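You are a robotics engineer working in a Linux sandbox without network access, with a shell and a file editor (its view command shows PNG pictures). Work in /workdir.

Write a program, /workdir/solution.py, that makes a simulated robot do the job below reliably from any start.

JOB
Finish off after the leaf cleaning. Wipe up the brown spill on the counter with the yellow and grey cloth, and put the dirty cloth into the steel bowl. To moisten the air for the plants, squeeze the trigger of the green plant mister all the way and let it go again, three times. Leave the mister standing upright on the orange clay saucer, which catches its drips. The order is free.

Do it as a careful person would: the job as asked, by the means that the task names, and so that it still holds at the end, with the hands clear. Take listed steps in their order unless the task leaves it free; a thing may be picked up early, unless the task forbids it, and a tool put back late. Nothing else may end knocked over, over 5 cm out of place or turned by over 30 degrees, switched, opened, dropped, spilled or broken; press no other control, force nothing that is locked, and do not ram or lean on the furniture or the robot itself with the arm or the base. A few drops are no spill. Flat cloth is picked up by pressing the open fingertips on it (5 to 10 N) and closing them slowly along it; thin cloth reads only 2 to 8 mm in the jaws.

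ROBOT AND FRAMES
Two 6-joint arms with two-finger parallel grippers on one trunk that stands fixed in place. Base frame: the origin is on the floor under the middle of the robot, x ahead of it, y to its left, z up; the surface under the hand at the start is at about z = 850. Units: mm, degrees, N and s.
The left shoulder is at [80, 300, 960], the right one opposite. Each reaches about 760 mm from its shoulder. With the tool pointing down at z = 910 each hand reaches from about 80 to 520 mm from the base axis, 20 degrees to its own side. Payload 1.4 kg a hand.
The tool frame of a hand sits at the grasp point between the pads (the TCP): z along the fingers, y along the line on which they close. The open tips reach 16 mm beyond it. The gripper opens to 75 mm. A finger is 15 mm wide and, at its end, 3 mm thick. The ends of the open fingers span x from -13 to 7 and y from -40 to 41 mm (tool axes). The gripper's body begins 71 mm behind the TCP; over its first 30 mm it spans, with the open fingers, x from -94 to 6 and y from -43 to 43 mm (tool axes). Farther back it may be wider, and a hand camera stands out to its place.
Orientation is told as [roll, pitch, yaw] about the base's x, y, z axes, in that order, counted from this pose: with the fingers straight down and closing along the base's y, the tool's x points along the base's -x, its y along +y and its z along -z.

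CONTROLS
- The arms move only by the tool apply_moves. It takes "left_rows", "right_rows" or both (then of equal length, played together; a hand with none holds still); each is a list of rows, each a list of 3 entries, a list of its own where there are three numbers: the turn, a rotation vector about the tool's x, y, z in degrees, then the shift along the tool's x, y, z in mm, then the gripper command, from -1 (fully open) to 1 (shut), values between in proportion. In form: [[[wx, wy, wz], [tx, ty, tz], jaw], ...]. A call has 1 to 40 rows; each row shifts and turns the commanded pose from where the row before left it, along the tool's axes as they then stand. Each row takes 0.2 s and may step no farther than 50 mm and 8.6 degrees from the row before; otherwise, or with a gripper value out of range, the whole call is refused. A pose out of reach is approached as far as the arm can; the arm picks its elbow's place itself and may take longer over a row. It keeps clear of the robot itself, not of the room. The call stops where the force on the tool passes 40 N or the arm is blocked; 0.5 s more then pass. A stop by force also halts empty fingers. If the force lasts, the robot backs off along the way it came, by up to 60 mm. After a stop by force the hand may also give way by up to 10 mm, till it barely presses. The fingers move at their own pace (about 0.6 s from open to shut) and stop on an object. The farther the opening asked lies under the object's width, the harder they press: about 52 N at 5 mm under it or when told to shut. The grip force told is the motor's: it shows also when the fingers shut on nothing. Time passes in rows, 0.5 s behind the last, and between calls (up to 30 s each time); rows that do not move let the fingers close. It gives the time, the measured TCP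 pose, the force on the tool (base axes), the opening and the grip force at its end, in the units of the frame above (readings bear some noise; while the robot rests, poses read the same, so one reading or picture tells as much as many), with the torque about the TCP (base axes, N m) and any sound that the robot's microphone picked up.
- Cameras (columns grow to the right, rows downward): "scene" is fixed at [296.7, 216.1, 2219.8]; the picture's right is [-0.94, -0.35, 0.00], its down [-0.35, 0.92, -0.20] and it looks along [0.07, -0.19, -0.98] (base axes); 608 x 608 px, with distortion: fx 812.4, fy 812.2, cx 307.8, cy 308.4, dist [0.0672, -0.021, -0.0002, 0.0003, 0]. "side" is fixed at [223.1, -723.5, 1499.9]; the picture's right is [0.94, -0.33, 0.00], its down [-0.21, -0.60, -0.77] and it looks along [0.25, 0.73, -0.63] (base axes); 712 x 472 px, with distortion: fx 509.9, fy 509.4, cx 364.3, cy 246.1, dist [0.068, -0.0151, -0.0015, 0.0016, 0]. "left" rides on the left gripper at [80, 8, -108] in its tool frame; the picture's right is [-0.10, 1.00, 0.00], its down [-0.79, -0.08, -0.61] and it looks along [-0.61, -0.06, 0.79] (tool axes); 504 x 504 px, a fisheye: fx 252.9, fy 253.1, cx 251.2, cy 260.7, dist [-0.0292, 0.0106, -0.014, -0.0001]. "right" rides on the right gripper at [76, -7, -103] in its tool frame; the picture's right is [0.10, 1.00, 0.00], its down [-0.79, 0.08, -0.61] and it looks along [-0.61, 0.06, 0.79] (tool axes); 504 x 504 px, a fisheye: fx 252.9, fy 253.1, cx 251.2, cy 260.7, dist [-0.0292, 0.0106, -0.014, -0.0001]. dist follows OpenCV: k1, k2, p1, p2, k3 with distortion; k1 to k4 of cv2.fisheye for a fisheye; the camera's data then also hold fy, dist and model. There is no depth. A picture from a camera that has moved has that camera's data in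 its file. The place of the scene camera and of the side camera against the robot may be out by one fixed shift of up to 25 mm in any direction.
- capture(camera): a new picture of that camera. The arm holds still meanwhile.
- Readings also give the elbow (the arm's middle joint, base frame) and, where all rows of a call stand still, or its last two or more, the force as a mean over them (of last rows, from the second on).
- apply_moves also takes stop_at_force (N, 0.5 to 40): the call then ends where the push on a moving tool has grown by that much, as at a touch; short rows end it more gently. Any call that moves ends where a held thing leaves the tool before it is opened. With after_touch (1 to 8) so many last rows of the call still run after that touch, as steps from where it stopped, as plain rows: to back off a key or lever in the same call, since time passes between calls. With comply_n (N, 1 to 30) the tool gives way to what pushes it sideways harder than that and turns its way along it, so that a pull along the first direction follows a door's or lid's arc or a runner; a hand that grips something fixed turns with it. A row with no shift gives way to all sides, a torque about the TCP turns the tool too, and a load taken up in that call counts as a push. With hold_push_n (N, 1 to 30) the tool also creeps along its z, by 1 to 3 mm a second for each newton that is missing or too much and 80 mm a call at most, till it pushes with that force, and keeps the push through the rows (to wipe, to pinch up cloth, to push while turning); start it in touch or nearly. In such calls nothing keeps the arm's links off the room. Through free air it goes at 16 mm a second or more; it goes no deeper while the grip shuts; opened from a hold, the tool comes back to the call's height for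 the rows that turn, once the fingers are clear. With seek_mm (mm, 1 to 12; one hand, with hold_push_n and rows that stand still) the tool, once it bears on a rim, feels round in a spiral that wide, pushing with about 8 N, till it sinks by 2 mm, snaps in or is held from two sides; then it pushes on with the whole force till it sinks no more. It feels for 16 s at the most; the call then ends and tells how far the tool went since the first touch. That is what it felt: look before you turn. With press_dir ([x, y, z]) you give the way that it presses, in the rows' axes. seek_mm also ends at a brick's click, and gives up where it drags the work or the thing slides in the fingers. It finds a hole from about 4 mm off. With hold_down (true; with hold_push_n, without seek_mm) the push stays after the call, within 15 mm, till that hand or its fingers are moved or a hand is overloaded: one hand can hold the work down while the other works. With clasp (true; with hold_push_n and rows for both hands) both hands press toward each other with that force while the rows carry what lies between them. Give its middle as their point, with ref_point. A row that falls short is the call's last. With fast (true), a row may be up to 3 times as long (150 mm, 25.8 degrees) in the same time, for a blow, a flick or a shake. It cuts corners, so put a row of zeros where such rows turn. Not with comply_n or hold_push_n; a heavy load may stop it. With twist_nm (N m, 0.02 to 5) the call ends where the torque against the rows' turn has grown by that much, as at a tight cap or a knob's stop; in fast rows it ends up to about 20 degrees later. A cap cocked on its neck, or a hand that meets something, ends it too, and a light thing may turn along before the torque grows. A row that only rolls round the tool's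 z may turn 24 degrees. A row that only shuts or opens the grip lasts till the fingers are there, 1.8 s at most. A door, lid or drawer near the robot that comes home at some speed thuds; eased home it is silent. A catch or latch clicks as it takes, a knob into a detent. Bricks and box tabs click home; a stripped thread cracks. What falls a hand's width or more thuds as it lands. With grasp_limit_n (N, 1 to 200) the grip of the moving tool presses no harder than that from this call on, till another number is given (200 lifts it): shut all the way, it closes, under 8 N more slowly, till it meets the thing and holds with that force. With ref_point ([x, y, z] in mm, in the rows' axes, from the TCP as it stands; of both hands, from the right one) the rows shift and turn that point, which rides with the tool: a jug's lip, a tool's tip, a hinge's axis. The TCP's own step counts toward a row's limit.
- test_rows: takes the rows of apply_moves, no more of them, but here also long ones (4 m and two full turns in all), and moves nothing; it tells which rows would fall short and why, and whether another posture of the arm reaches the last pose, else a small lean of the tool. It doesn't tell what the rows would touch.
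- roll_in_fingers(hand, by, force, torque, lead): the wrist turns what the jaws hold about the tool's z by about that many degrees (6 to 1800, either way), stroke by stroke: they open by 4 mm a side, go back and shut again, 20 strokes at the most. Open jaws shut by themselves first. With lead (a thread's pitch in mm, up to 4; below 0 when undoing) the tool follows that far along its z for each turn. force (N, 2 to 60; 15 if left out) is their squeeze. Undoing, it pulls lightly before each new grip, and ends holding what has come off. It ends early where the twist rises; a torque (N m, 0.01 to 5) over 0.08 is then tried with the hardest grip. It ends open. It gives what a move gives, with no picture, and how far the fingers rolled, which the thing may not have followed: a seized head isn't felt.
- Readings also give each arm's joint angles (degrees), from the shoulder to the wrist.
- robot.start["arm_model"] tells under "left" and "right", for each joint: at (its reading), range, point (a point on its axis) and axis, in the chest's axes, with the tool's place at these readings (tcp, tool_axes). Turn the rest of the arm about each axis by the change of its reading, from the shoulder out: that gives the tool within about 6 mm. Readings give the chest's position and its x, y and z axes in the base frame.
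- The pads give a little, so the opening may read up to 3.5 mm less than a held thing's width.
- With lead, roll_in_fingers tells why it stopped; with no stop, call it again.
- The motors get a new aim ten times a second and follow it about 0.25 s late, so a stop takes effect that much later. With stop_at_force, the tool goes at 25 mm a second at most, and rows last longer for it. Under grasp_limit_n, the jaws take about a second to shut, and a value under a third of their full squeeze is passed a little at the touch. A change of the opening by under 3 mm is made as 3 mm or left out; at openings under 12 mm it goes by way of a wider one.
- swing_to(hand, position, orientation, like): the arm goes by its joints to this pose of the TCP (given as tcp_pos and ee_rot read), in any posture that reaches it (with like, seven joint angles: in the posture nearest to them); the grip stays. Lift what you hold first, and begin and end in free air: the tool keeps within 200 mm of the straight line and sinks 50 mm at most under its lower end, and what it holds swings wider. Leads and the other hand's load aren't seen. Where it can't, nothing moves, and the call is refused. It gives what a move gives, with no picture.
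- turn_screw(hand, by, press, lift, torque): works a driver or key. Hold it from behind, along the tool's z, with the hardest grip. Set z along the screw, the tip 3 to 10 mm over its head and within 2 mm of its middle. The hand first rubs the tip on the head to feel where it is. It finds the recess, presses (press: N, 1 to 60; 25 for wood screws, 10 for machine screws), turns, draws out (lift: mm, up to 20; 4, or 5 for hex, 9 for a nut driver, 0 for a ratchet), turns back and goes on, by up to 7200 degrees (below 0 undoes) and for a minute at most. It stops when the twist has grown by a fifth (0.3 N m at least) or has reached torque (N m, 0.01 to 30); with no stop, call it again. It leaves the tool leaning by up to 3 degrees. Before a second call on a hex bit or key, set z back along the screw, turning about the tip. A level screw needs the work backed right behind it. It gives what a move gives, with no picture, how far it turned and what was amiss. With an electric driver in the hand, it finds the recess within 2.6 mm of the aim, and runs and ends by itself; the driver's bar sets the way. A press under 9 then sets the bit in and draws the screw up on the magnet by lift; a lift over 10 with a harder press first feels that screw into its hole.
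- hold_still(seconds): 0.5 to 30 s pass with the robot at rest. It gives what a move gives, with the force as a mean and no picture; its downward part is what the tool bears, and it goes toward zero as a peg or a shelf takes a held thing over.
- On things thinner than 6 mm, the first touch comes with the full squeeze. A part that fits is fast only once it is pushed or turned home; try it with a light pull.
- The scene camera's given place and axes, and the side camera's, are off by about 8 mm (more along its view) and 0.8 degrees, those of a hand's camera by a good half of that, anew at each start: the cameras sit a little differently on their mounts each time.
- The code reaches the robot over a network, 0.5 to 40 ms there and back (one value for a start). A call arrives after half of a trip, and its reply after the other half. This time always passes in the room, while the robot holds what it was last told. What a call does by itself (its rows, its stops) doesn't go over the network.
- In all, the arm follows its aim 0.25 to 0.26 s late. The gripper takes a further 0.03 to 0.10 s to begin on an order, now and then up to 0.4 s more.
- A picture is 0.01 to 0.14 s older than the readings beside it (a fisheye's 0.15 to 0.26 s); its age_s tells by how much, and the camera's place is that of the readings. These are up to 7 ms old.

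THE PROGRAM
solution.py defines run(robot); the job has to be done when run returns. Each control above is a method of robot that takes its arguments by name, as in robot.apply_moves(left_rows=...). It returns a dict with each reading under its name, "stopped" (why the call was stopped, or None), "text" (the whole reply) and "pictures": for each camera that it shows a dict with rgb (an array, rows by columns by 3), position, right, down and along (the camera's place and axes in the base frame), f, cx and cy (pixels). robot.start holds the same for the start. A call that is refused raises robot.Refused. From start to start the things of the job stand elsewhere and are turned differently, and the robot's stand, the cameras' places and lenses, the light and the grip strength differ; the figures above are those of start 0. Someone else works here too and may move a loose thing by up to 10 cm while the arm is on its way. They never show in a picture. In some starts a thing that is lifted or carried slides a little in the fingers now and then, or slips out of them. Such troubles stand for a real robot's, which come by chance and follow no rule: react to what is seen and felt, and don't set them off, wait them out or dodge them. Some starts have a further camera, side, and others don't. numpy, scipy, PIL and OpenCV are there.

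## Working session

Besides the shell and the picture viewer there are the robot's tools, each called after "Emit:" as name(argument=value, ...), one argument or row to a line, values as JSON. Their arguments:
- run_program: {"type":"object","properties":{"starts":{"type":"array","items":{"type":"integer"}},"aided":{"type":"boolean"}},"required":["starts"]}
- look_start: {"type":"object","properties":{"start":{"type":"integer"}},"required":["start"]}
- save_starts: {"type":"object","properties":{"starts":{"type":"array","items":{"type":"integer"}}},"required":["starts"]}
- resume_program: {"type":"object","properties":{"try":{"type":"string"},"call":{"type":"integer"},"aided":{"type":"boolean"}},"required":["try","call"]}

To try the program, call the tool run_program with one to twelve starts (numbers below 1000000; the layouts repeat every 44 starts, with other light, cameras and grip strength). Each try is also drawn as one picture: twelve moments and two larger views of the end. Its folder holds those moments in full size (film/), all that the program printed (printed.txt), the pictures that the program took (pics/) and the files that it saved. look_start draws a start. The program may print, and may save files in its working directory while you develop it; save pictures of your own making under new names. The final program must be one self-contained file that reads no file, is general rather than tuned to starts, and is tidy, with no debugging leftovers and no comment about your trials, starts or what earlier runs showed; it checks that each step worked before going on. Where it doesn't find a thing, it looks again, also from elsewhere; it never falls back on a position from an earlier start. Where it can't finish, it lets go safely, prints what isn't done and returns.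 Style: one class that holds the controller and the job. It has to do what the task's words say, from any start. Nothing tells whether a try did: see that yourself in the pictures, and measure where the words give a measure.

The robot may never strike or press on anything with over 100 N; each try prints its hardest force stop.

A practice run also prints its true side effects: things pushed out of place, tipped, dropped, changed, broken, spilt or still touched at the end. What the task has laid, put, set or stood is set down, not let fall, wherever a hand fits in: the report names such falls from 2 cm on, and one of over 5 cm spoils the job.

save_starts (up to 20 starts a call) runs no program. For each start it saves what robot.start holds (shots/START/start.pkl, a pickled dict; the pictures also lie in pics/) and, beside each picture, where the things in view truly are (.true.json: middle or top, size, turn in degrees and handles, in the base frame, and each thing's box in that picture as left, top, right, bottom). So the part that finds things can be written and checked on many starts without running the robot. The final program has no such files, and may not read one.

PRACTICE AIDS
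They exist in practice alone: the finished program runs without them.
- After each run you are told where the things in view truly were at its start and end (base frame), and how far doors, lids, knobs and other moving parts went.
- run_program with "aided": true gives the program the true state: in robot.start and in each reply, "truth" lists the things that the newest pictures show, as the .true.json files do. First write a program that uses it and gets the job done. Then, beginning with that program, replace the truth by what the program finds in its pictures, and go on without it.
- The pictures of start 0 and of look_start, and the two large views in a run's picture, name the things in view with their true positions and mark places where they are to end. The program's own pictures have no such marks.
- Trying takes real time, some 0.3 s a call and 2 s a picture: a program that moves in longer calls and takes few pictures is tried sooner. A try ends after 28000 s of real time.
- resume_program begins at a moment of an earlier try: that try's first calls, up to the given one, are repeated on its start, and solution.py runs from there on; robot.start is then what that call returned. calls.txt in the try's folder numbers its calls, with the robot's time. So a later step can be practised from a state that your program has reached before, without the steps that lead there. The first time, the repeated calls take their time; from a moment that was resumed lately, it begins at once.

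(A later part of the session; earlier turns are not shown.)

```bash
cd /workdir && cat src/50_arm.py src/60_mister.py
```

```text
    # ------------------------------------------------------------ the arm's shape

    def joints(self, hand, pose):
        """A point on each joint's axis and the axes for one tool pose or many, and about how many mm are to spare."""
        position, axes = pose
        ahead = axes[..., 2]
        wrist = position - axes @ WRIST_TO_TCP
        outward = self.unit((wrist - self.base[hand]) * LEVEL)
        side = np.cross(UP, outward)
        link = self.unit(ahead - side * self.dot(ahead, side))
        shoulder, bend = self.base[hand] + SHOULDER_OFFSET * outward, wrist - WRIST_LINK * link
        line = self.unit(bend - shoulder)
        span = self.dot(bend - shoulder, line)
        part = (UPPER_ARM ** 2 - FOREARM ** 2 + span ** 2) / (2 * span)
        elbow = shoulder + part * line + np.sqrt(np.maximum(UPPER_ARM ** 2 - part ** 2, 0)) * np.cross(line, side)
        forearm = self.unit(bend - elbow)
        nod = np.degrees(np.arctan2(self.dot(np.cross(forearm, link), side), self.dot(forearm, link))) - 13.8
        sway = np.degrees(np.arcsin(np.clip(self.dot(ahead, side), -1, 1)))
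        roll = np.degrees(np.arctan2(self.dot(axes[..., 0], side), self.dot(axes[..., 1], side)))
        slack = UPPER_ARM + FOREARM - span
        spare = np.min([slack, 3 * slack - 11, self.dot(bend - shoulder, outward) - 20, span - 150,
                        2 * (88 - abs(nod)), 2 * (80 - abs(sway)), 2 * (115 - abs(roll))], axis=0)
        return (np.array(np.broadcast_arrays(self.base[hand], shoulder, elbow, bend, wrist, wrist)),
                np.array(np.broadcast_arrays(UP, side, side, side, np.cross(link, side), ahead)), spare[..., 0])

    def jacobian(self, hand, pose):
        """The tool's shift (mm) and turn (radians) for a radian of each joint."""
        points, axes, _ = self.joints(hand, pose)
        return np.hstack([np.cross(axes, pose[0] - points), axes]).T

    def joint_way(self, hand, start, goal):
        """How far each joint turns between two poses near each other."""
        twist = np.r_[goal[0] - start[0], np.radians(self.turn_vector(goal[1] @ start[1].T))]
        weights = np.array([1, 1, 1, 200, 200, 200])
        jacobian = self.jacobian(hand, goal) * weights[:, None]
        return np.linalg.solve(jacobian.T @ jacobian + 400 * np.eye(6), jacobian.T @ (twist * weights))

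    @staticmethod
    def from_post(points, foot, radius, height):
        """Distances from an upright cylinder."""
        beside = np.linalg.norm((points - foot)[..., :2], axis=-1) - radius
        beyond = points[..., 2] - foot[2] - height
        return np.hypot(np.maximum(beside, 0), np.maximum(beyond, 0)) + np.minimum(np.maximum(beside, beyond), 0)

    def from_bowl(self, points):
        """Distances from the bowl's wall."""
        radius, height = np.linalg.norm((points - self.bowl)[..., :2], axis=-1), points[..., 2] - COUNTER - BOWL_HEIGHT
        return np.where(height > 0, np.hypot(radius - BOWL_RADIUS, height),
                        abs(np.hypot(radius, 0.95 * height) - BOWL_RADIUS))

    def from_mister(self, points):
        """Distances from the mister's bottle and from the box round its head and trigger."""
        foot, axes = self.mister
        beyond = abs((points - foot) @ axes - [8, 0, 180]) - [50, 15, 45]
        head = np.linalg.norm(np.maximum(beyond, 0), axis=-1) + np.minimum(beyond.max(-1), 0)
        return np.minimum(head, self.from_post(points, foot, BOTTLE_RADIUS, 130))

    def from_leaves(self, points):
        cells = (points[..., :2] - PLAN[0, 0]) / PLAN_STEP
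        beyond = abs(points[..., 2] - COUNTER - LEAF_HEIGHT) - LEAF_SPREAD
        return np.hypot(self.sample(self.leaves, cells[..., ::-1]), np.maximum(beyond, 0))

    def stretch(self, start, end, shares):
        """Positions and axes at these shares of the straight way between two poses."""
        return (start[0] + np.outer(shares, end[0] - start[0]),
                self.turn(np.outer(shares, self.turn_vector(end[1] @ start[1].T))) @ start[1])

    def between(self, poses, step, turn=7.0):
        """Poses along the straight lines through the given ones, without the first."""
        filled = []
        for start, end in zip(poses, poses[1:]):
            angle = np.linalg.norm(self.turn_vector(end[1] @ start[1].T))
            count = int(np.ceil(max(1, np.linalg.norm(end[0] - start[0]) / step, angle / turn)))
            filled += zip(*self.stretch(start, end, np.arange(1, count + 1) / count))
        return filled

    def trace(self, poses):
        """Positions and axes close together along a path."""
        pieces = [self.stretch(start, end, np.linspace(0, 1, 13)) for start, end in zip(poses, poses[1:] or poses)]
        return tuple(np.concatenate(part) for part in zip(*pieces))

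    def room(self, hand, path, with_mister=True, dip=0.0):
        """At each pose of a traced path, how far the arm keeps from its limits and, sunk by dip, from everything."""
        positions, axes = path
        joints, spare = self.joints(hand, path)[0], self.joints(hand, self.as_read(hand, path))[2]
        shares = np.linspace(0, 1, 9)[1:, None, None]
        points = np.concatenate([*(a + shares * (b - a) for a, b in zip(joints[1:4], joints[2:5])),
                                 positions + np.einsum('pij,bj->bpi', axes, HAND_BALLS[:, :3])]) - dip * UP
        over_counter = (points[..., 0] > 250) & (np.linalg.norm(points - positions, axis=-1) > 75)
        gaps = [np.where(over_counter, points[..., 2] - COUNTER, 500)]
        if self.bowl is not None:
            gaps.append(self.from_bowl(points))
        if self.saucer is not None:
            gaps.append(self.from_post(points, self.saucer, SAUCER_RADIUS, SAUCER_HEIGHT))
        if self.leaves is not None:
            gaps.append(self.from_leaves(points))
        if self.mister is not None and with_mister:
            gaps.append(self.from_mister(points))
        gaps = np.min(gaps, axis=0) - np.r_[ARM_RADII, HAND_BALLS[:, 3]][:, None]
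        return np.minimum(gaps.min(0), 10 + 2 * spare)

    def ease(self, hand, poses, with_mister=True, enough=30):
        """The least room along a path, in mm up to enough."""
        return min(enough, self.room(hand, self.trace(poses), with_mister).min())

    @staticmethod
    def way_cost(positions, room, per_mm):
        """A smooth cost for a path's length and for each stretch of it with less than about 30 mm of room."""
        lengths = np.linalg.norm(np.gradient(positions, axis=0), axis=1)
        return 6 * np.logaddexp.reduce(np.r_[-5, np.log((1 + lengths) / 350) - room / 6]) + per_mm * lengths.sum()

    # ------------------------------------------------------------------- moving

    def read_pose(self, hand):
        return self.readings[hand + '_tcp_pos'] + self.offset[hand], self.attitude(*self.readings[hand + '_ee_rot'])

    def as_read(self, hand, pose, sign=1):
        """What the hand reads at one true pose or many; with a sign of -1, the other way round."""
        position, axes = pose
        pitch, roll = sign * self.slant[hand]
        side = np.cross(UP, self.unit((position - axes @ WRIST_TO_TCP - self.base[hand]) * LEVEL))
        return position, self.turn(pitch * side) @ axes @ self.turn(roll * UP)

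    def pose(self, hand):
        return self.as_read(hand, self.read_pose(hand), -1)

    def lag(self, hand):
        return np.linalg.norm(self.command[hand][0] - self.pose(hand)[0])

    def send(self, hand, commands, openings):
        rows = [[self.turn_vector(axes.T @ next_axes).tolist(), (axes.T @ (next_position - position)).tolist(),
                 float(np.clip(1 - 2 * opening / FULL_OPENING, -1, 1))]
                for (position, axes), (next_position, next_axes), opening
                in zip([self.command[hand], *commands], commands, openings)]
        reply = self.robot.apply_moves(**{hand + '_rows': rows})
        self.readings.update(reply)
        self.command[hand], self.opening[hand] = commands[-1], openings[-1]
        return reply

    def play(self, hand, commands, openings=None, rows=40):
        """Send the hand through these commanded poses, in calls of so many rows; returns the last reply."""
        openings = [self.opening[hand]] * len(commands) if openings is None else openings
        for first in range(0, len(commands), rows):
            reply = self.send(hand, commands[first:first + rows], openings[first:first + rows])
            if reply['stopped'] or 'out of reach' in reply['text']:
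                # The hand is now told to be where it has come to rest; after a stop the arm no longer holds up a load.
                self.trim[hand][:] = 0
                if reply['stopped'] or self.load[hand] < 1:
                    self.load[hand] = 0.0
                self.command[hand] = self.aim(hand, self.pose(hand))
                break
        return reply

    def aim(self, hand, pose, sliding=np.zeros(6)):
        """The command that brings the soft arm to a pose, against its load and its joints' friction."""
        position, tool = pose = self.as_read(hand, pose)
        points, axes, _ = self.joints(hand, pose)
        angles = self.trim[hand] + self.load[hand] * SOFTNESS * self.jacobian(hand, pose)[2] + STICKING * sliding
        for point, axis, angle in zip(points[::-1], axes[::-1], angles[::-1]):
            spin = self.turn(np.degrees(angle) * axis)
            position, tool = point + spin @ (position - point), spin @ tool
        return position, tool

    def reachable(self, hand, pose, slack=2.5):
        """The pose, drawn in as far as it takes to leave the arm that many mm short of straight."""
        points, _, _ = self.joints(hand, self.as_read(hand, pose))
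        span = points[3] - points[1]
        return pose[0] - max(0, np.linalg.norm(span) + slack - UPPER_ARM - FOREARM) * self.unit(span), pose[1]

    def move(self, hand, *poses, step=40, rows=40):
        """Take the hand along straight lines through the poses; tells whether it went unhindered."""
        path = [self.pose(hand), *(self.reachable(hand, pose) for pose in self.between([self.pose(hand), *poses], 60, 20))]
        sliding = np.clip(self.joint_way(hand, path[-2], path[-1]) / np.radians(0.15), -1, 1)
        commands = [self.command[hand], *(self.aim(hand, pose) for pose in path[1:-1]), self.aim(hand, path[-1], sliding)]
        return not self.play(hand, self.between(commands, step), rows=rows)['stopped']

    def learn_trim(self, hand, pose):
        """Correct the next commands for how far the hand has come to rest from this pose."""
        rest = self.joint_way(hand, self.pose(hand), self.reachable(hand, pose))
        self.trim[hand] += 0.7 * rest / max(1, abs(rest).max() / 0.025)

    def settle(self, hand, pose, within, tries, **pace):
        """Move to a pose and correct what is left."""
        pose = self.reachable(hand, pose)
        for _ in range(tries):
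            if not self.move(hand, pose, **pace) or np.linalg.norm(self.pose(hand)[0] - pose[0]) < within:
                return
            self.learn_trim(hand, pose)
            if self.lag(hand) > LONGEST_LAG:
                return

    def set_opening(self, hand, opening, rows=1, rest=0):
        """Open or shut the fingers on the spot; tells whether that went unhindered."""
        openings = [*np.linspace(self.opening[hand], opening, rows + 1)[1:], *[opening] * rest]
        return not self.play(hand, [self.command[hand]] * len(openings), openings)['stopped']

    def tool_pose(self, position, tilt, yaw):
        """The tool leaning by tilt from straight down, its fingers pointing toward yaw."""
        return np.array(position, float), self.attitude(0, -tilt, yaw)

    @staticmethod
    def yaw_of(axes):
        return np.degrees(np.arctan2(-axes[0, 1], axes[1, 1]))

    @staticmethod
    def tilt_of(axes):
        return np.degrees(np.arccos(np.clip(-axes[2, 2], -1, 1)))

    def bearing(self, hand, place):
        return np.degrees(np.arctan2(*(place[:2] - self.base[hand][:2])[::-1]))

    def parking(self, hand):
        yaw = 15 if hand == LEFT else -40
        place = self.base[hand] + self.turn(yaw * UP) @ [260, 0, 0]
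        return self.tool_pose([*place[:2], COUNTER + 230], 50, yaw)

    def follow(self, hand, way, step=40):
        """Go along a way leg by leg, with a look after each; tells whether nothing came between."""
        poses = self.between([self.pose(hand), *way], step, 15)
        for leg in np.array_split(np.arange(len(poses)), np.ceil(len(poses) / 6)):
            if not self.move(hand, *(poses[i] for i in leg), step=step) or self.things_moved():
                return False
            if self.load[hand] and self.pose(hand)[0][2] < poses[leg[-1]][0][2]:
                self.learn_trim(hand, poses[leg[-1]])
        return True

    def clear_way(self, hand, goal):
        """Poses that take the empty hand to a goal, clear of things, or None."""
        def above(pose, height, back):
            yaw, tilt = self.yaw_of(pose[1]), self.tilt_of(pose[1])
            place = pose[0] - self.turn(yaw * UP) @ [back, 0, 0]
            place[2] = max(place[2], COUNTER + height)
            return self.reachable(hand, self.tool_pose(place, np.clip(tilt, 0.7 * height - 85, 70), yaw), EASY_SLACK)

        start = self.pose(hand)
        ways = [[goal]] + [[above(start, height, leave), above(goal, height, arrive), goal]
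                           for height, leave, arrive in itertools.product((150, 210, 270), (0, 60), (0, 60))]
        ways += [[above(goal, height, arrive), goal] for height in (150, 210, 270) for arrive in (0, 60)]

        def cost(way):
            path = self.trace([start, *way])
            return self.way_cost(path[0], self.room(hand, path), 0.005)

        way = min(ways, key=cost)
        if self.ease(hand, [start, *way]) < min(5, self.ease(hand, [start]), self.ease(hand, [goal])) - 8:
            return None
        self.trim[hand][:] = 0
        return way

    def travel(self, hand, goal):
        way = self.clear_way(hand, goal)
        if way is None:
            raise Unfinished(f'the {hand} hand has no clear way')
        if not self.move(hand, *way):
            raise Unfinished(f'the {hand} hand met something on its way')

    def park(self, hand):
        position, axes = self.pose(hand)
        if np.linalg.norm(position - self.parking(hand)[0]) > 25:
            if position[2] < COUNTER + 100:
                raised = self.tool_pose([*position[:2], COUNTER + 150], max(self.tilt_of(axes), 12), self.yaw_of(axes))
                self.move(hand, raised, step=25)
            self.travel(hand, self.parking(hand))

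    def shift_frame(self, hand, shift):
        """Learn that the hand is that far from where it was thought; the other one is taken to be alike till it is known."""
        self.placed.add(hand)
        for each in HANDS:
            if each == hand or each not in self.placed:
                self.offset[each] = self.offset[each] + shift
                self.base[each] = self.base[each] + shift
< truncated lines 272-548 >
... tipped = self.turn(-lean * tool[:, 1])
        tool = tipped @ self.turn(np.degrees(np.cross(tool @ hold[1][:, 2], UP))) @ tool
        return foot + 160 * tipped[:, 2] + 33 * np.sin(np.radians(lean)) * UP - tool @ self.collar(hold), tool

    def planned_hold(self, yaw, place):
        position, axes = self.grip_on((np.zeros(3), np.eye(3)), yaw, place)
        return -position @ axes, axes.T

    def stance_pose(self, hand, hold, spot, stance, height=0.0):
        """Tool pose with the mister on or over a spot; a stance is a yaw, how far short of the spot, and a lean."""
        yaw, short, lean = stance
        return self.held_at(hold, spot - short * self.unit((spot - self.base[hand]) * LEVEL) + height * UP, yaw, lean)

    def over_spot(self, hand, hold, spot, stance):
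        return self.reachable(hand, self.stance_pose(hand, hold, spot, stance, COUNTER + CARRY_HEIGHT - spot[2]), EASY_SLACK)

    def stance_merit(self, hand, hold, spot, stance):
        over, down = self.over_spot(hand, hold, spot, stance), self.stance_pose(hand, hold, spot, stance)
        way_out = self.way_out(hand, down, 160 * np.sin(np.radians(stance[2])))
        room = self.ease(hand, [over, down, *way_out], with_mister=False, enough=27)
        return room - 0.4 * stance[1] - 0.7 * stance[2] - 0.03 * abs(stance[0])

    def stances(self, hand, hold, spot):
        """Merits and stances with which the held mister can be stood on a spot and let go, best first."""
        choices = [max((self.stance_merit(hand, hold, spot, (yaw, *stretch)), (yaw, *stretch))
                       for yaw in yaws for stretch in STRETCHES)
                   for yaws in self.bearing(hand, spot) + np.arange(-70, 71, 10).reshape(5, 3)]
        return [choice for choice in sorted(choices, reverse=True) if choice[0] >= max(choices)[0] - 12]

    def adjusted_stance(self, hand, spot, stance):
        """This stance, or another at its yaw that serves much better."""
        return max(((stance[0], *stretch) for stretch in STRETCHES),
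                   key=lambda each: self.stance_merit(hand, self.hold, spot, each) + 5 * (each == stance))

    def carry_way(self, hand, hold, spot, stances):
        """The stance and the poses of the best way to over this spot, no higher than the bowl makes it."""
        start = self.pose(hand)
        first = np.r_[(start[0] + start[1] @ self.collar(hold))[:2], 0, self.yaw_of(start[1]), 0]
        scale = np.array([20, 20, 20, 10, 5])

        def poses(values, end):
            return [*(self.held_at(hold, [x, y, COUNTER + height], yaw, lean)
                      for x, y, height, yaw, lean in values.reshape(3, 5) * scale), end]

        def cost(values, end):
            positions, axes = self.trace([start, *poses(values, end)])
            bottle = positions + axes @ (hold[0] + 100 * hold[1][:, 2])
            room = np.minimum(self.from_post(bottle, self.bowl, BOWL_RADIUS, 200) - BOTTLE_RADIUS,
                              self.room(hand, (positions, axes), with_mister=False, dip=LOADED_DIP))
            _, _, heights, yaws, leans = (values.reshape(3, 5) * scale).T
            turning = (np.diff(np.r_[first[3], yaws]) ** 2).sum()
            return self.way_cost(positions, room, 0.01) + 0.012 * heights.sum() + 0.04 * leans.sum() + 0.001 * turning

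        lowest = CARRY_HEIGHT + LOADED_DIP / 2
        bounds = np.array([(300, 900), (-500, 300), (lowest, 130), (-90, 90), (0, 14)]) / scale[:, None]
        ways = []
        for (merit, stance), height in itertools.product(stances[:3], (lowest, 115)):
            end = self.over_spot(hand, hold, spot, stance)
            guess = first + np.outer([0.1, 0.5, 0.9], np.r_[spot[:2], 0, stance[0], stance[2]] - first)
            guess[:, 2] = height
            best = optimize.minimize(cost, (guess / scale).ravel(), (end,), 'L-BFGS-B', bounds=np.tile(bounds, (3, 1)),
                                     options={'maxiter': 15, 'eps': 0.02})
            ways.append((merit - best.fun, stance, poses(best.x, end)))
        return max(ways, key=lambda way: way[0])[1:]

    def gripping(self, hand):
        return 17 < self.readings[hand + '_opening'] < 34

    def follow_hold(self, hand):
        if self.hold is not None:
            position, axes = self.pose(hand)
            self.mister = position + axes @ self.hold[0], axes @ self.hold[1]

    def check_hold(self, hand):
        """Look how the mister sits in the fingers now; tells whether it was seen."""
        self.follow_hold(hand)
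        seen = self.sight_mister(hand)
        if seen is not None:
            position, axes = self.pose(hand)
            self.mister, self.hold = seen, (axes.T @ (seen[0] - position), axes.T @ seen[1])
        return seen is not None

    def bear(self, hand, weight, pose, step=12, rows=40):
        self.load[hand] = weight
        return self.move(hand, pose, step=step, rows=rows)

    def grip_mister(self, hand):
        """Shut the fingers on the collar; tells whether the mister is held."""
        self.set_opening(hand, 0, rows=5, rest=3)
        if not (self.gripping(hand) and self.check_hold(hand)):
            return False
        self.mister = self.straighten(hand, self.mister)
        return True

    def hoist(self, hand):
        """See to it that the arm bears the held mister well over the counter; tells whether it does."""
        for _ in range(4):
            position, axes = self.pose(hand)
            height = (position + axes @ self.hold[0])[2] - COUNTER
            if not self.gripping(hand) or (self.load[hand] and height > CARRY_HEIGHT / 2):
                return self.gripping(hand)
            # The loaded arm trails so far that a call of several rows may end as blocked.
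            if self.bear(hand, MISTER_WEIGHT, (position, axes), step=25, rows=1):
                self.settle(hand, (position + max(CARRY_HEIGHT - height, 10) * UP, axes), 3, 3, step=18, rows=1)
        return False

    def stand_mister(self, hand, goal):
        """Lower the mister till something bears it; tells whether that was at the height it should be."""
        self.settle(hand, (goal[0] + 8 * UP, goal[1]), within=3, tries=2, step=14)
        self.trim[hand][:] = 0
        self.bear(hand, 0.0, goal, step=7)
        note('   too high by', self.pose(hand)[0] - goal[0])
        return self.pose(hand)[0][2] < goal[0][2] + 13

    def let_go_mister(self, hand):
        """Open the fingers, shift them till the mister neither leans nor hangs on them, and draw them back."""
        self.trim[hand][:] = 0
        self.bear(hand, 0.0, self.pose(hand), step=8)
        self.follow_hold(hand)
        self.hold = None
        self.set_opening(hand, self.readings[hand + '_opening'] - 5)
        self.set_opening(hand, COLLAR_OPENING, rows=4, rest=2)
        for _ in range(8):
            self.mister = self.sight_mister(hand) or self.mister
            self.place_from_above(hand)
            position, axes = self.pose(hand)
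            sink, aside, deeper = EDGE_POINT - (self.mister[0] + 167 * self.mister[1][:, 2] - position) @ axes
            too_high = EDGE_SLOPE * deeper - sink
            if deeper < -25 or (too_high < 4.5 and abs(aside) < 4.5):
                break
            place = position - aside * axes[:, 1] - max(0, too_high) * UP
            poses = [(place, self.turn(dip * axes[:, 1]) @ axes) for dip in (0, 4, 8, 12)]
            self.settle(hand, max(poses, key=lambda pose: self.ease(hand, [pose], with_mister=False, enough=15)),
                        within=2.5, tries=2, step=8)
        self.withdraw(hand)

    def spoilt_hold(self, hand, first_hold, spot):
        """Whether the mister has slid in the fingers so far that a new grip serves much better at this spot."""
        if np.linalg.norm(self.collar(self.hold) - self.collar(first_hold)) < 7:
            return False
        merit, first_merit = (self.stances(hand, hold, spot)[0][0] for hold in (self.hold, first_hold))
        return merit < min(first_merit - 10, 0)

    def carry_mister(self, hand, first_hold, staging=None):
        """Carry the held mister to the saucer, or to a staging spot and its stance, and stand it there."""
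        stance = None
        for _ in range(12):
            if not self.hoist(hand):
                break
            self.check_hold(hand)
            self.place_from_above(hand)
            spot = self.saucer + SAUCER_FLOOR * UP
            if staging is None and first_hold is not None and self.spoilt_hold(hand, first_hold, spot):
                staging, stance = self.staging_place(hand, self.hold, hand), None
            spot = spot if staging is None else staging[0]
            if stance is None or np.linalg.norm((self.mister[0] - spot)[:2]) > 50:
                stances = self.stances(hand, self.hold, spot) if staging is None else [(30, staging[1])]
                note('   stances', [(round(m), np.round(s)) for m, s in stances])
                stance, way = self.carry_way(hand, self.hold, spot, stances)
                self.follow(hand, way, step=20)
                continue
            if staging is None:
                stance = self.adjusted_stance(hand, spot, stance)
            over = self.over_spot(hand, self.hold, spot, stance)
            distance = np.linalg.norm((over[0] - self.pose(hand)[0])[:2])
            note('   over', np.round(stance), round(self.stance_merit(hand, self.hold, spot, stance)), self.pose(hand)[0] - over[0], round(distance), 'lag', round(self.lag(hand)))
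            if distance > (6 if self.lag(hand) < LONGEST_LAG else 10):
                self.settle(hand, over, within=3, tries=3, step=20)
            elif self.stand_mister(hand, self.stance_pose(hand, self.hold, spot, stance)):
                return
        if self.gripping(hand):
            self.stand_aside(hand)

    def stand_aside(self, hand):
        """Stand the held mister on the counter where it is, or beside the saucer toward the middle of the counter."""
        position, axes = self.pose(hand)
        foot, yaw = (position + axes @ self.collar(self.hold)) * LEVEL + COUNTER * UP, self.yaw_of(axes)
        if np.linalg.norm(foot - self.saucer) < SAUCER_RADIUS + 50:
            feet = [self.saucer + self.turn(angle * UP) @ [SAUCER_RADIUS + 50, 0, 0] for angle in range(60, 181, 20)]
            foot = max(feet, key=lambda spot: min(self.ease(hand, [self.held_at(self.hold, spot, yaw)], with_mister=False),
                                                  np.linalg.norm(spot - self.bowl) - BOWL_RADIUS - 40))
            self.bear(hand, MISTER_WEIGHT, self.held_at(self.hold, foot + CARRY_HEIGHT * UP, yaw))
        self.stand_mister(hand, self.held_at(self.hold, foot, yaw))

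    def place_from_above(self, hand):
        """Look from above for the saucer and the bowl, and set the hand's frame by the mister's head over it."""
        pic = self.look('scene')
        self.refresh(pic, 'saucer', 'bowl')
        _, share, pose = self.match_mister(pic, self.mister, 18, head_only=True)
        note('   head', '%.2f' % share, pose[0] - self.mister[0])
        if share > 0.5:
            self.shift_frame(hand, pose[0] - self.mister[0])
            self.mister = pose

    def staging_place(self, hand, hold, taker):
        """A spot and a stance where this hand can stand the mister so that the taker gets a good grip on it."""
        choices = []
        for x, y, yaw in itertools.product(range(590, 750, 30), range(-120, 130, 30), range(-30, 31, 15)):
            foot = np.array([x, y, COUNTER])
            gaps = [np.linalg.norm(foot - self.saucer) - SAUCER_RADIUS, np.linalg.norm(foot - self.bowl) - BOWL_RADIUS]
            if self.cloth is not None:
                gaps.append(np.linalg.norm(self.cloth - foot[:2], axis=1).min() - 25)
            if self.spill is not None:
                gaps.append(np.linalg.norm(PLAN[self.spill] - foot[:2], axis=1).min())
            pose = self.held_at(hold, foot, yaw)
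            merit = min(min(gaps) - 40, 2 * self.joints(hand, self.as_read(hand, pose))[2])
            if merit > 10:
                merit = min(merit, self.ease(hand, [pose, *self.way_out(hand, pose, 0)], with_mister=False),
                            *(self.choose_grip(taker, (foot, pose[1] @ hold[1]), place)[0] for place in COLLAR_GRIPS))
                way = np.linalg.norm((foot - self.mister[0])[:2])
                choices.append((merit - 0.02 * way - 0.05 * abs(yaw), foot, (yaw, 0, 0)))
        if not choices:
            raise Unfinished('there is no place to hand the mister over')
        return max(choices, key=lambda choice: choice[0])[1:]

    def on_saucer(self):
        return np.linalg.norm((self.mister[0] - self.saucer)[:2]) < 27

    def leaving_merit(self, hand, yaw, place):
        """How well the mister can be left on the saucer from this grip."""
        return self.stances(hand, self.planned_hold(yaw, place), self.saucer + SAUCER_FLOOR * UP)[0][0]

    def plan_placing(self, daring):
        """The next grip on the collar: its hand, yaw and place, and its staging if the other hand is to go on from there."""
        plans = []
        for hand, place in itertools.product(HANDS, COLLAR_GRIPS):
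            taking, yaw = self.choose_grip(hand, self.mister, place)
            helping, helper_yaw = self.choose_grip(self.other(hand), self.mister, COLLAR_GRIPS[0])
            leaving = self.leaving_merit(hand, yaw, place)
            note('   plan', hand, np.round([taking, helping, leaving]))
            plans += [(leaving + min(taking, 25), False, hand, yaw, place),
                      (leaving + min(helping, 25) - 3 - daring, True, self.other(hand), helper_yaw, COLLAR_GRIPS[0])]
        merit, staged, hand, yaw, place = max(plans)
        if merit < -70:
            raise Unfinished('the mister or the saucer is out of reach')
        return hand, yaw, place, self.staging_place(hand, self.planned_hold(yaw, place), self.other(hand)) if staged else None

    def place_mister(self):
        for attempt in range(10):
            self.survey('mister', 'saucer')
            if self.on_saucer():
                return
            self.refresh(self.look('scene'), 'cloth')
            hand, yaw, place, staging = self.plan_placing(4 * attempt)
            self.park(self.other(hand))
            if not self.approach_mister(hand, yaw, place, COLLAR_OPENING, 4 * attempt):
                self.back_away(hand)
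                continue
            if staging is None:
                place = max(COLLAR_GRIPS, key=lambda each: self.leaving_merit(hand, yaw, each)
                            + min(self.grip_room(hand, self.mister, yaw, each, 32), 25))
                note('   place', place)
            if self.enclose_mister(hand, yaw, place) and self.grip_mister(hand):
                self.carry_mister(hand, self.planned_hold(yaw, place) if attempt < 5 else None, staging)
            self.let_go_mister(hand)
            self.park(hand)
        raise Unfinished('the mister is not on the saucer')
```

```bash
cd /workdir && sed -n 268,360p src/50_arm.py; sed -n 1,190p src/60_mister.py
```

```text
        for each in HANDS:
            if each == hand or each not in self.placed:
                self.offset[each] = self.offset[each] + shift
                self.base[each] = self.base[each] + shift
                self.command[each] = (self.command[each][0] + shift, self.command[each][1])

    @staticmethod
    def other(hand):
        return RIGHT if hand == LEFT else LEFT

    # ------------------------------------------------------------------ looking

    def look(self, camera):
        if camera in HANDS:
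            # A hand's picture is older than its readings, so the arm has to be at rest for a while.
            self.readings.update(self.robot.hold_still(seconds=0.5))
        return self.take_in(camera, self.robot.capture(camera=camera))

    def take_in(self, camera, reply):
        """A camera's picture from a reply, placed in the frame that things are kept in."""
        pic = dict(reply['pictures'][camera])
        pic['position'] = np.array(pic['position'], float)
        if camera in HANDS:
            pic['position'] += self.offset[camera]
            self.correct_mount(camera, pic)
        return pic

    def views(self):
        """Pictures of the counter, from ever more places."""
        yield self.look('scene')
        for hand in HANDS:
            self.park(hand)
        yield self.look('scene')
        if 'side' in self.robot.start['pictures']:
            yield self.look('side')
        for hand, yaw in ((LEFT, -30), (RIGHT, 30)):
            self.travel(hand, self.tool_pose(self.base[hand] + self.turn(yaw * UP) @ [330, 0, 220], 50, yaw))
            pic = self.look(hand)
            self.park(hand)
            yield pic

    def refresh(self, pic, *names):
        """Update those of these things that the picture shows; returns the others."""
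        missing = []
        for name in names:
            found = getattr(self, 'find_' + name)(pic)
            if found is None:
                missing.append(name)
            else:
                setattr(self, name, found)
        return missing

    def survey(self, *names):
        """Find these things anew, and on the way whatever else stands about."""
        for pic in self.views():
            if pic.get('model') != 'fisheye':
                self.refresh(pic, *{'bowl', 'saucer', 'mister'}.difference(names))
            names = self.refresh(pic, *names)
            if not names:
                return
        raise Unfinished('could not find the ' + ' and the '.join(names))

    def things_moved(self):
        """Look from above; tells whether the bowl, the saucer or the standing mister is somewhere else now."""
        def places():
            return [self.bowl, self.saucer, None if self.mister is None else self.collar(self.mister)]

        before, mister = places(), self.mister
        self.refresh(self.look('scene'), 'bowl', 'saucer', *(['mister'] if self.hold is None else []))
        shifts = [0 if old is None else np.linalg.norm(new - old) for old, new in zip(before, places())]
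        note('   shifts', np.round(shifts))
        if mister is not None and shifts[2] < 15:
            self.mister = mister
        return max(shifts) >= 15

    def correct_mount(self, hand, pic):
        """Place a hand's camera by the open fingers that it sees."""
        position, axes = self.read_pose(hand)
        camera_axes = np.array([pic['right'], pic['down'], pic['along']]).T
        self.mount.setdefault(hand, (axes.T @ (pic['position'] - position), axes.T @ camera_axes))
        fingers, block = self.finger_parts(FULL_OPENING)
        layers = [(-pic['rgb'].mean(2), fingers), (None, block)]
        for shift in itertools.product((0, -8, 8), repeat=2):
            if self.mount_share[hand] > 0.95 or self.readings[hand + '_opening'] < FULL_OPENING - 1.5:
                break
            (origin, seen), share, _ = self.fit_model(pic, layers, (position + camera_axes[:, :2] @ shift, axes),
                                                      [4, 4, 4, 0.4, 0.4, 0.4], [12, 6, 3, 2])
            if share > max(0.6, self.mount_share[hand]):
                self.mount[hand] = (seen.T @ (pic['position'] - origin), seen.T @ camera_axes)
                self.mount_share[hand] = share
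        position, axes = self.pose(hand)
        pic['position'] = position + axes @ self.mount[hand][0]
        pic['right'], pic['down'], pic['along'] = (axes @ self.mount[hand][1]).T
    # --------------------------------------------------------------- the mister

    def search_mister(self, pic, green):
        """Roughly where a hand's camera shows the mister, some way from its last known place."""
        body, label, _ = self.mister_parts()
        evidence = np.clip(green / np.percentile(pic['rgb'][..., 1], 80) / 0.06 - 1.3, -1, 1).astype(np.float32)
        foot, axes = self.mister
        ahead = self.unit((foot - pic['position']) * LEVEL)
        ways = np.array([np.cross(UP, ahead), UP])
        for reach, depths in ((70, (-40, -20, 0, 20, 40)), (12, (-10, 0, 10))):
            foot = max((self.match_model(pic, [(None, label), (evidence, body)], (foot + depth * ahead, axes), ways, reach)
                        for depth in depths), key=lambda match: match[0])[2][0]
        return foot

    def sight_mister(self, hand):
        """The mister's pose as the hand's camera shows it near its last known place, or None."""
        pic = self.look(hand)
        green = self.greenness(pic['rgb'])
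        body, label, head = self.mister_parts()
        position, axes = self.pose(hand)
        hidden = [part @ axes.T + position for part in sum(self.finger_parts(self.readings[hand + '_opening']), [])]
        middle = np.array([0, 0, 150.0])
        layers = [(green, [part - middle for part in body]), (None, [part - middle for part in label + head])]
        foot, stand = self.mister
        upright = self.turn(np.degrees(np.cross(stand[:, 2], UP))) @ stand
        guesses = [self.mister, (foot, upright), *((foot + 12 * way, stand) for way in np.vstack([axes.T, -axes.T]))]
        if np.linalg.norm(self.collar(self.mister) - position) > 80:
            guesses.insert(0, (self.search_mister(pic, green), stand))
        fits = []
        for foot, stand in guesses:
            fits.append(self.fit_model(pic, layers, (foot + stand @ middle, stand),
                                       [15, 15, 15, 5, 5, 3], [16, 10, 6, 3, 2], hidden))
            if fits[-1][1] > 0.85:
                break
        (origin, axes), share, strength = max(fits, key=lambda fit: fit[1])
        self.dbg = (pic, share, strength, (origin - axes @ middle, axes), hidden)
        return (origin - axes @ middle, axes) if share > 0.6 and axes[2, 2] > 0.92 else None

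    def grip_on(self, mister, yaw, place, back=0.0):
        """Tool pose for a grip from the side at this yaw against the mister, or that far before it."""
        foot, axes = mister
        forward, height, rise = place
        tool = axes @ self.attitude(0, -90 - rise, yaw)
        return foot + axes @ ([forward, 0, height] - self.turn(yaw * UP) @ [back, 0, 0]) - tool @ EDGE_POINT, tool

    def grip_room(self, hand, mister, yaw, place, back=STAND_OFF):
        return self.ease(hand, [self.grip_on(mister, yaw, place, each) for each in (back, 0)], with_mister=False)

    def choose_grip(self, hand, mister, place):
        """The merit and the yaw against the mister of this hand's best grip."""
        return max((self.grip_room(hand, mister, side + skew, place) - 0.7 * abs(skew), side + skew)
                   for side in (-90, 90) for skew in (-12, -6, 0, 6, 12))

    @staticmethod
    def collar(mister):
        return mister[0] + 160 * mister[1][:, 2]

    def straighten(self, hand, seen):
        """Learn the hand's slant from the mister, which it sees standing upright; returns that as it would see it now."""
        position, axes = self.pose(hand)
        ways = np.array([self.joints(hand, (position, axes))[1][1], axes[:, 2]]) * LEVEL
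        self.slant[hand] += np.linalg.solve(ways @ ways.T + 0.03 * np.eye(2), ways @ np.degrees(np.cross(UP, seen[1][:, 2])))
        spin = self.pose(hand)[1] @ axes.T
        note('   slant', self.slant[hand])
        return position + spin @ (seen[0] - position), spin @ seen[1]

    def adopt(self, hand, seen):
        """Set the hand's frame by the mister, which it sees where it is known to stand."""
        shift = self.collar(self.mister) - self.collar(seen)
        self.shift_frame(hand, shift)
        self.mister = seen[0] + shift, seen[1]

    def approach_mister(self, hand, yaw, place, opening, daring):
        """Bring the fingers to just before the mister; tells whether it was found there, with the room foreseen.

        daring: by how many mm more than usual the room may turn out less.
        """
        self.opening[hand] = FULL_OPENING
        least_room = min(self.grip_room(hand, self.mister, yaw, place) - 6, 14) - daring
        way = self.clear_way(hand, self.grip_on(self.mister, yaw, place, STAND_OFF))
        if way is None:
            raise Unfinished(f'the {hand} hand has no clear way to the mister')
        if not self.follow(hand, way):
            return False
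        seen = self.sight_mister(hand)
        if seen is None or np.linalg.norm(self.collar(seen) - self.collar(self.mister)) > 70:
            return False
        self.adopt(hand, self.straighten(hand, seen))
        self.opening[hand] = opening
        for back in (62, 32):
            if self.grip_room(hand, self.mister, yaw, place, back) < least_room:
                return False
            self.settle(hand, self.grip_on(self.mister, yaw, place, back), within=2.5, tries=3, step=20)
            seen = self.sight_mister(hand)
            if seen is None or np.linalg.norm(self.collar(seen) - self.collar(self.mister)) > 18:
                return False
            self.adopt(hand, self.straighten(hand, seen))
        return not self.things_moved()

    def enclose_mister(self, hand, yaw, place):
        """Set the fingers on both sides of the collar, their sloping upper edge at the height of the trigger's knee."""
        for attempt in range(6):
            position = self.pose(hand)[0]
            goal = self.grip_on(self.mister, yaw, place)
            sink, aside, deeper = (position - goal[0]) @ goal[1]
            if abs(aside) < 3.5 and abs(sink) < 5 and abs(deeper) < 6 and abs(EDGE_SLOPE * deeper - sink) < 2.2 + 0.3 * attempt:
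                return True
            if deeper < -15:
                self.settle(hand, self.grip_on(self.mister, yaw, place, 12), within=2, tries=3, step=10)
            self.settle(hand, goal, within=1.5, tries=2, step=8)
            seen = self.sight_mister(hand)
            if seen is None or np.linalg.norm(self.collar(seen) - self.collar(self.mister)) > 8:
                return False
            self.adopt(hand, seen)
        return False

    def withdraw(self, hand):
        """Draw the fingers back from the mister and raise them, as far from it as the things behind the hand allow."""
        pose = position, axes = self.pose(hand)
        ahead = self.unit(axes[:, 2] * LEVEL)
        lead = (self.collar(self.mister) - position) @ ahead - 40 * abs(self.mister[1][:, 0] @ ahead)
        ways = [(gap, self.way_out(hand, pose, lead + 14 - gap, tilt))
                for gap, tilt in itertools.product((38, 30, 22, 14, 8), (90, 110))]
        gap, way = max(ways, key=lambda way: min(way[0], 10 + self.ease(hand, way[1], with_mister=False)))
        note('   way out', gap, round(lead), round(self.tilt_of(way[-1][1])), self.room(hand, self.trace([pose, *way]), False)[::3].round())
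        self.move(hand, *way, self.reachable(hand, (way[-1][0] + 55 * UP, way[-1][1]), EASY_SLACK), step=15)

    def way_out(self, hand, pose, lead, tilt=110):
        """Poses that lead back and up from the mister's collar, which is by lead farther ahead than in a grip."""
        position, axes = pose
        ahead = self.unit(axes[:, 2] * LEVEL)
        raised = self.turn(min(0, self.tilt_of(axes) - tilt) * axes[:, 1]) @ axes
        return [self.reachable(hand, (position - max(0, back - lead) * ahead + rise * UP, tool), EASY_SLACK)
                for back, rise, tool in ((12, 0, axes), (42, 22, axes), (50, 100, raised))]

    def squeeze(self, hand):
        """Pull the trigger and let it go; tells whether it went all the way."""
        position, axes = self.command[hand]
        # The hand follows the trigger, so that the bottle stays where it stands.
        commands = [(position - 7 * share * self.mister[1][:, 0], axes) for share in np.linspace(0, 1, 5)]
        openings = np.linspace(FULL_OPENING, 30, 5)
        shut, back = [1, 2, 3, 4, 4, 4, 4, 4], [3, 2, 1, 0, 0, 0, 0]
        reply = self.play(hand, [commands[i] for i in shut], openings[shut])
        note('   squeezed', reply[hand + '_opening'], reply[hand + '_gripper_force'])
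        self.play(hand, [commands[i] for i in back], openings[back])
        return 'click' in reply['text'] or (44 < reply[hand + '_opening'] < 53 and reply[hand + '_gripper_force'] > 15)

    def await_mister(self, hand):
        """Look till the mister no longer rocks; tells whether it was seen standing."""
        for _ in range(5):
            seen = self.sight_mister(hand)
            if seen is None:
                return False
            if seen[1][:, 2] @ self.mister[1][:, 2] > np.cos(np.radians(2.5)):
                self.mister = seen
                return True
            self.robot.hold_still(seconds=2)
        return False

    def mist(self):
        for attempt in range(8):
            if self.squeezes == SQUEEZES:
                return
            self.survey('mister')
            (merit, yaw), hand = max(((self.choose_grip(each, self.mister, TRIGGER_GRIP), each) for each in (LEFT, RIGHT)),
                                     key=lambda choice: choice[0][0] + 15 * (choice[1] == LEFT))
            if merit < -20:
                raise Unfinished('the trigger is out of reach')
            self.park(self.other(hand))
            if not self.approach_mister(hand, yaw, TRIGGER_GRIP, FULL_OPENING, 5 * attempt):
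                self.back_away(hand)
                continue
            while self.squeezes < SQUEEZES and self.enclose_mister(hand, yaw, TRIGGER_GRIP) and self.squeeze(hand):
                self.squeezes += 1
                if not self.await_mister(hand):
                    break
            self.withdraw(hand)
        if self.squeezes < SQUEEZES:
            raise Unfinished(f'the trigger was squeezed only {self.squeezes} times')

    def back_away(self, hand):
        if np.linalg.norm(self.pose(hand)[0] - self.collar(self.mister)) < 90:
            self.withdraw(hand)

    def held_at(self, hold, foot, yaw, lean=0):
        """Tool pose that has the held mister with its foot there; hold is its pose in the tool frame."""
        tool = self.attitude(0, -90, yaw)
        tipped = self.turn(-lean * tool[:, 1])
        tool = tipped @ self.turn(np.degrees(np.cross(tool @ hold[1][:, 2], UP))) @ tool
        return foot + 160 * tipped[:, 2] + 33 * np.sin(np.radians(lean)) * UP - tool @ self.collar(hold), tool
```

```bash
cd /workdir && cat src/30_models.py src/40_find.py src/80_job.py src/90_run.py
```

```text
    # ------------------------------------------------------------------- shapes

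    @classmethod
    def mister_parts(cls):
        """The mister's green parts, its label and its white head: x toward the nozzle, z up from the foot."""
        green = [cls.lathe([(0, 30.5), (3, 33), (33, 33)], 32),
                 cls.lathe([(89, 33), (101, 33), (106, 31.8), (141.5, 12)], 32),
                 cls.lathe([(141.5, 12), (162, 12)]),
                 cls.lathe([(162, 14.5), (181, 14.5)]),
                 cls.lathe([(181, 10.5), (194, 10.5)]),
                 cls.prism([(31, 200), (39, 200), (46, 175), (39.5, 175)], 6),
                 cls.prism([(46, 175), (39.5, 175), (38.5, 155), (43.5, 155)], 6),
                 cls.prism([(44, 205), (57, 205), (57, 221), (44, 221)], 8)]
        label = [cls.lathe([(33, 33), (89, 33)], 32)]
        head = [cls.prism([(43, 203), (43, 221), (39, 223), (-26, 221), (-33, 215), (-37, 200),
                           (-17, 193), (11, 193)], 12),
                cls.prism([(-37, 200), (-40, 185), (-35, 178), (-17, 193)], 12)]
        return green, label, head

    @staticmethod
    def finger_parts(opening):
        """The fingers in the tool frame, and the block that they stand on."""
        fingers = []
        face = opening / 2
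        for side in (-1, 1):
            sections = [[[6, side * face, z], [6, side * (face + thick), z],
                         [back, side * face, z], [back, side * (face + 1), z]]
                        for z, back, thick in FINGER_SECTIONS]
            fingers += [np.array(a + b, float) for a, b in zip(sections, sections[1:])]
        block = np.array(list(itertools.product((-90, 8), (-25 - face, 25 + face), (-35, -70))), float)
        return fingers, [block]

    # ----------------------------------------------------------- finding things

    def plan_view(self, pic, image, height, unseen=0.0):
        """The image laid out on the plan, as if all in it were at this height over the counter."""
        pixels = self.project(pic, np.dstack([PLAN, np.full(PLAN.shape[:2], COUNTER + height)])).astype(np.float32)
        view = cv2.remap(image.astype(np.float32), pixels[..., 0], pixels[..., 1], cv2.INTER_LINEAR)
        view[~self.in_view(pic, pixels)] = unseen
        return view

    def balanced(self, pic):
        """The picture's colours, scaled so that the bare counter has 1 in each."""
        if 'balanced' not in pic:
            rgb = cv2.GaussianBlur(pic['rgb'].astype(np.float32), (0, 0), 0.7)
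            middle = (abs(PLAN[..., 0] - 600) < 230) & (abs(PLAN[..., 1]) < 300)
            colours = self.plan_view(pic, rgb, 0)[middle]
            light = colours.min(1)
            pale = colours[(light >= 0.6 * np.percentile(light, 90)) & (light >= 0.6 * colours.max(1))]
            pic['balanced'] = rgb / np.maximum(np.median(pale, 0) if len(pale) else rgb.mean((0, 1)), 1)
        return pic['balanced']

    @staticmethod
    def greenness(rgb):
        rgb = rgb.astype(np.float32)
        return rgb[..., 1] - 0.9 * rgb[..., 0] - 0.25 * rgb[..., 2]

    @staticmethod
    def blobs(mask, least_area):
        """The connected patches of a plan mask with at least that many square mm, largest first."""
        labels, count = ndimage.label(mask)
        areas = np.bincount(labels.ravel(), minlength=count + 1)[1:] * PLAN_STEP ** 2
        return [labels == 1 + i for i in np.argsort(-areas) if areas[i] >= least_area]

    def find_round(self, pic, image, height, radius, inner, outer):
        """Middle and contrast of the circle where the image is highest just inside against just outside."""
        reach = int((radius + outer[1]) / PLAN_STEP) + 1
        beyond = np.hypot(*np.mgrid[-reach:reach + 1, -reach:reach + 1]) * PLAN_STEP - radius
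        inside, outside = (((beyond >= low) & (beyond <= high)).astype(np.float32) for low, high in (inner, outer))
        score = cv2.filter2D(self.plan_view(pic, image, height), -1, inside / inside.sum() - outside / outside.sum(),
                             borderType=cv2.BORDER_REPLICATE)
        score[PLAN[..., 0] < 300] = 0
        peak = np.unravel_index(np.argmax(score), score.shape)
        top = (score > 0.93 * score[peak]) & (np.linalg.norm(PLAN - PLAN[peak], axis=-1) < 15)
        return np.r_[PLAN[top].mean(0), COUNTER] if top.any() else None, score[peak]

    def find_saucer(self, pic):
        red, green, _ = np.moveaxis(self.balanced(pic), -1, 0)
        orange = np.clip(((red - green) / (red + green + 0.1) - 0.08) / 0.12, 0, 1)
        middle, contrast = self.find_round(pic, orange, SAUCER_HEIGHT, SAUCER_RADIUS, (-12, -1), (1, 12))
        return middle if contrast > 0.35 else None

    def find_bowl(self, pic):
        dark = np.clip((0.8 - self.balanced(pic).max(-1)) / 0.3, 0, 1)
        middle, contrast = self.find_round(pic, dark, BOWL_HEIGHT, BOWL_RADIUS, (-18, -7), (-4, 8))
        return middle if contrast > 0.3 else None

    def match_model(self, pic, layers, pose, ways, reach):
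        """Slide a model along two ways, up to reach pixels, to where the picture speaks most for it.

        layers: from back to front, pairs of evidence (an image from -1 to 1, or None) and convex parts.
        Returns the evidence summed under the model, its mean, and the pose.
        """
        origin, axes = pose
        outlines = [[self.project(pic, part @ axes.T + origin) for part in parts] for _, parts in layers]
        corners = np.vstack(sum(outlines, []))
        low = np.floor(corners.min(0))
        size = np.minimum(np.ceil(corners.max(0) - low).astype(int) + 1, 900)
        canvas = np.zeros(size[::-1], np.uint8)
        for number, group in enumerate(outlines, 1):
            for outline in group:
                hull = cv2.convexHull(((outline - low) * 16).astype(np.int32))
                cv2.fillConvexPoly(canvas, hull, number, shift=4)
        score, area = 0, 1
        for number, (evidence, _) in enumerate(layers, 1):
            if evidence is not None:
                window = cv2.warpAffine(evidence, np.c_[np.eye(2), reach - low], tuple(size + 2 * reach))
                score = score + cv2.matchTemplate(window, (canvas == number).astype(np.float32), cv2.TM_CCORR)
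                area += (canvas == number).sum()
        _, total, _, place = cv2.minMaxLoc(score)
        middle = origin + 120 * axes[:, 2]
        rates = (self.project(pic, middle + ways) - self.project(pic, middle)).T
        return total, total / area, (origin + np.linalg.solve(rates, np.subtract(place, reach)) @ ways, axes)

    def match_mister(self, pic, pose, reach, head_only=False):
        """Match the mister, or just its head and nozzle, in a picture from above."""
        if 'green' not in pic:
            pic['green'] = np.clip((self.greenness(self.balanced(pic)) - 0.02) / 0.12, -1, 1)
            blue = self.balanced(pic)[..., 2]
            around = cv2.medianBlur((100 * np.where(blue < 0.7, 0.95, np.minimum(blue, 2))).astype(np.uint8), 61) / 100
            pic['white'] = np.clip((blue / around - 1.1) / 0.1, -1, 1).astype(np.float32)
        body, label, head = self.mister_parts()
        top = self.prism([(43, 219), (39, 223), (-26, 221), (-31, 217)], 11)
        layers = [(pic['green'], body[:1]), (None, label), (pic['green'], body[1:-1]),
                  (pic['green'], body[-1:]), (None, head), (pic['white'], [top])]
        return self.match_model(pic, layers[3:] if head_only else layers, pose, np.eye(3)[:2], reach)

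    def find_mister(self, pic):
        """Pose of the upright mister in a picture from above, or None."""
        green = self.plan_view(pic, self.greenness(self.balanced(pic)), 100) > 0.1
        matches = [self.match_mister(pic, (np.r_[PLAN[blob].mean(0), COUNTER], self.turn(yaw * UP)), 25)
                   for blob in self.blobs(green, 600)[:3] for yaw in range(0, 360, 12)]
        if not matches:
            return None
        foot, axes = max(matches, key=lambda match: match[0])[2]
        _, share, pose = max((self.match_mister(pic, (foot, self.turn(yaw * UP) @ axes), 5)
                              for yaw in range(-10, 11, 2)), key=lambda match: match[0])
        self.dbg = share
        return pose if share > 0.5 else None

    def find_leaves(self, pic):
        """On the plan, how far each place is from the plants' leaves; None till the mister can be told from them."""
        if self.mister is None:
            return None
        red, green, blue = np.moveaxis(cv2.GaussianBlur(self.balanced(pic), (0, 0), 1.5), -1, 0)
        leafy = self.plan_view(pic, (green > 1.12 * red + 0.01) & (green > 1.03 * blue), LEAF_HEIGHT) > 0.5
        leafy &= np.linalg.norm(PLAN - self.mister[0][:2], axis=-1) > 110
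        leafy = ndimage.binary_opening(ndimage.binary_closing(leafy, iterations=2), iterations=3)
        return ndimage.distance_transform_edt(~leafy) * PLAN_STEP if leafy.any() else None

    def find_cloth(self, pic, near=None):
        """Plan points of the cloth's yellow face, and of its grey one where little yellow shows, or None."""
        red, green, blue = np.moveaxis(self.balanced(pic), -1, 0)
        yellow = (np.minimum(red, green) - blue > 0.15 * green + 0.05) & (green > 0.95 * red) & (red > 0.7 * green)
        grey = (blue - np.maximum(red, green) > 0.16 * blue + 0.01) & (red > 0.85 * green) & (blue < 1)
        for faces, least_area in ((yellow, 8000), (yellow | grey, 2500)):
            shown = ndimage.binary_closing(self.plan_view(pic, faces, 10) > 0.5, iterations=2) & (PLAN[..., 0] > 300)
            for patch in self.blobs(ndimage.binary_opening(shown, iterations=2), least_area):
                if near is None or np.linalg.norm(PLAN[patch] - near[:2], axis=1).min() < 60:
                    return PLAN[patch]
        return None

    def brownness(self, pic):
        """On the plan, how much browner than the bare counter each place is; not a number where it is hidden."""
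        red, green, blue = np.moveaxis(self.plan_view(pic, self.balanced(pic), 0), -1, 0)
        warmth = (red - blue) / (red + blue + 0.05)
        redness = (red - green) / (red + green + 0.05)
        plain = (green > 0.4) & (redness > 0.1 * warmth - 0.03) & (redness < 0.5 * warmth + 0.03)
        plain &= (warmth > -0.08) & (warmth < 0.27)
        return np.where(plain, warmth, np.nan)

    def find_spill(self, pic):
        """Plan mask of the spill with the drops round it, or None."""
        brown = ndimage.binary_opening(self.brownness(pic) > 0.06) & (PLAN[..., 0] > 300)
        patches = self.blobs(ndimage.binary_opening(brown, iterations=3), 900)
        return brown & ndimage.binary_dilation(patches[0], iterations=10) if patches else None

    # ------------------------------------------------------------------ the job

    def free_hands(self):
        """Put down whatever is held, and take the hands away."""
        for hand in HANDS:
            if self.hold is not None and self.gripping(hand):
                self.stand_aside(hand)
                self.let_go_mister(hand)
            self.load[hand] = 0.0
            self.set_opening(hand, FULL_OPENING, rows=4)
            self.park(hand)

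    def attempt(self, step):
        """Do one step, beginning anew where it fails; returns what kept it from being done, or None."""
        for _ in range(2):
            try:
                return step()
            except (Unfinished, self.robot.Refused) as trouble:
                reason = str(trouble)
            try:
                self.free_hands()
            except (Unfinished, self.robot.Refused):
                pass
        return reason

    def finish(self):
        for hand in HANDS:
            self.take_in(hand, self.robot.start)
        self.refresh(self.look('scene'), 'spill', 'cloth', 'mister', 'leaves')
        steps = [('misting', self.mist), ('mister on the saucer', self.place_mister),
                 ('wiping', self.wipe), ('cloth in the bowl', self.stow_cloth)]
        # The mister's steps come up again at the end, in case they failed or no longer hold.
        troubles = {name: self.attempt(step) for name, step in steps + steps[:2]}
        for name, trouble in troubles.items():
            if trouble:
                print(f'Not done: {name} ({trouble})')


def run(robot):
    LeafCareFinish(robot).finish()
```

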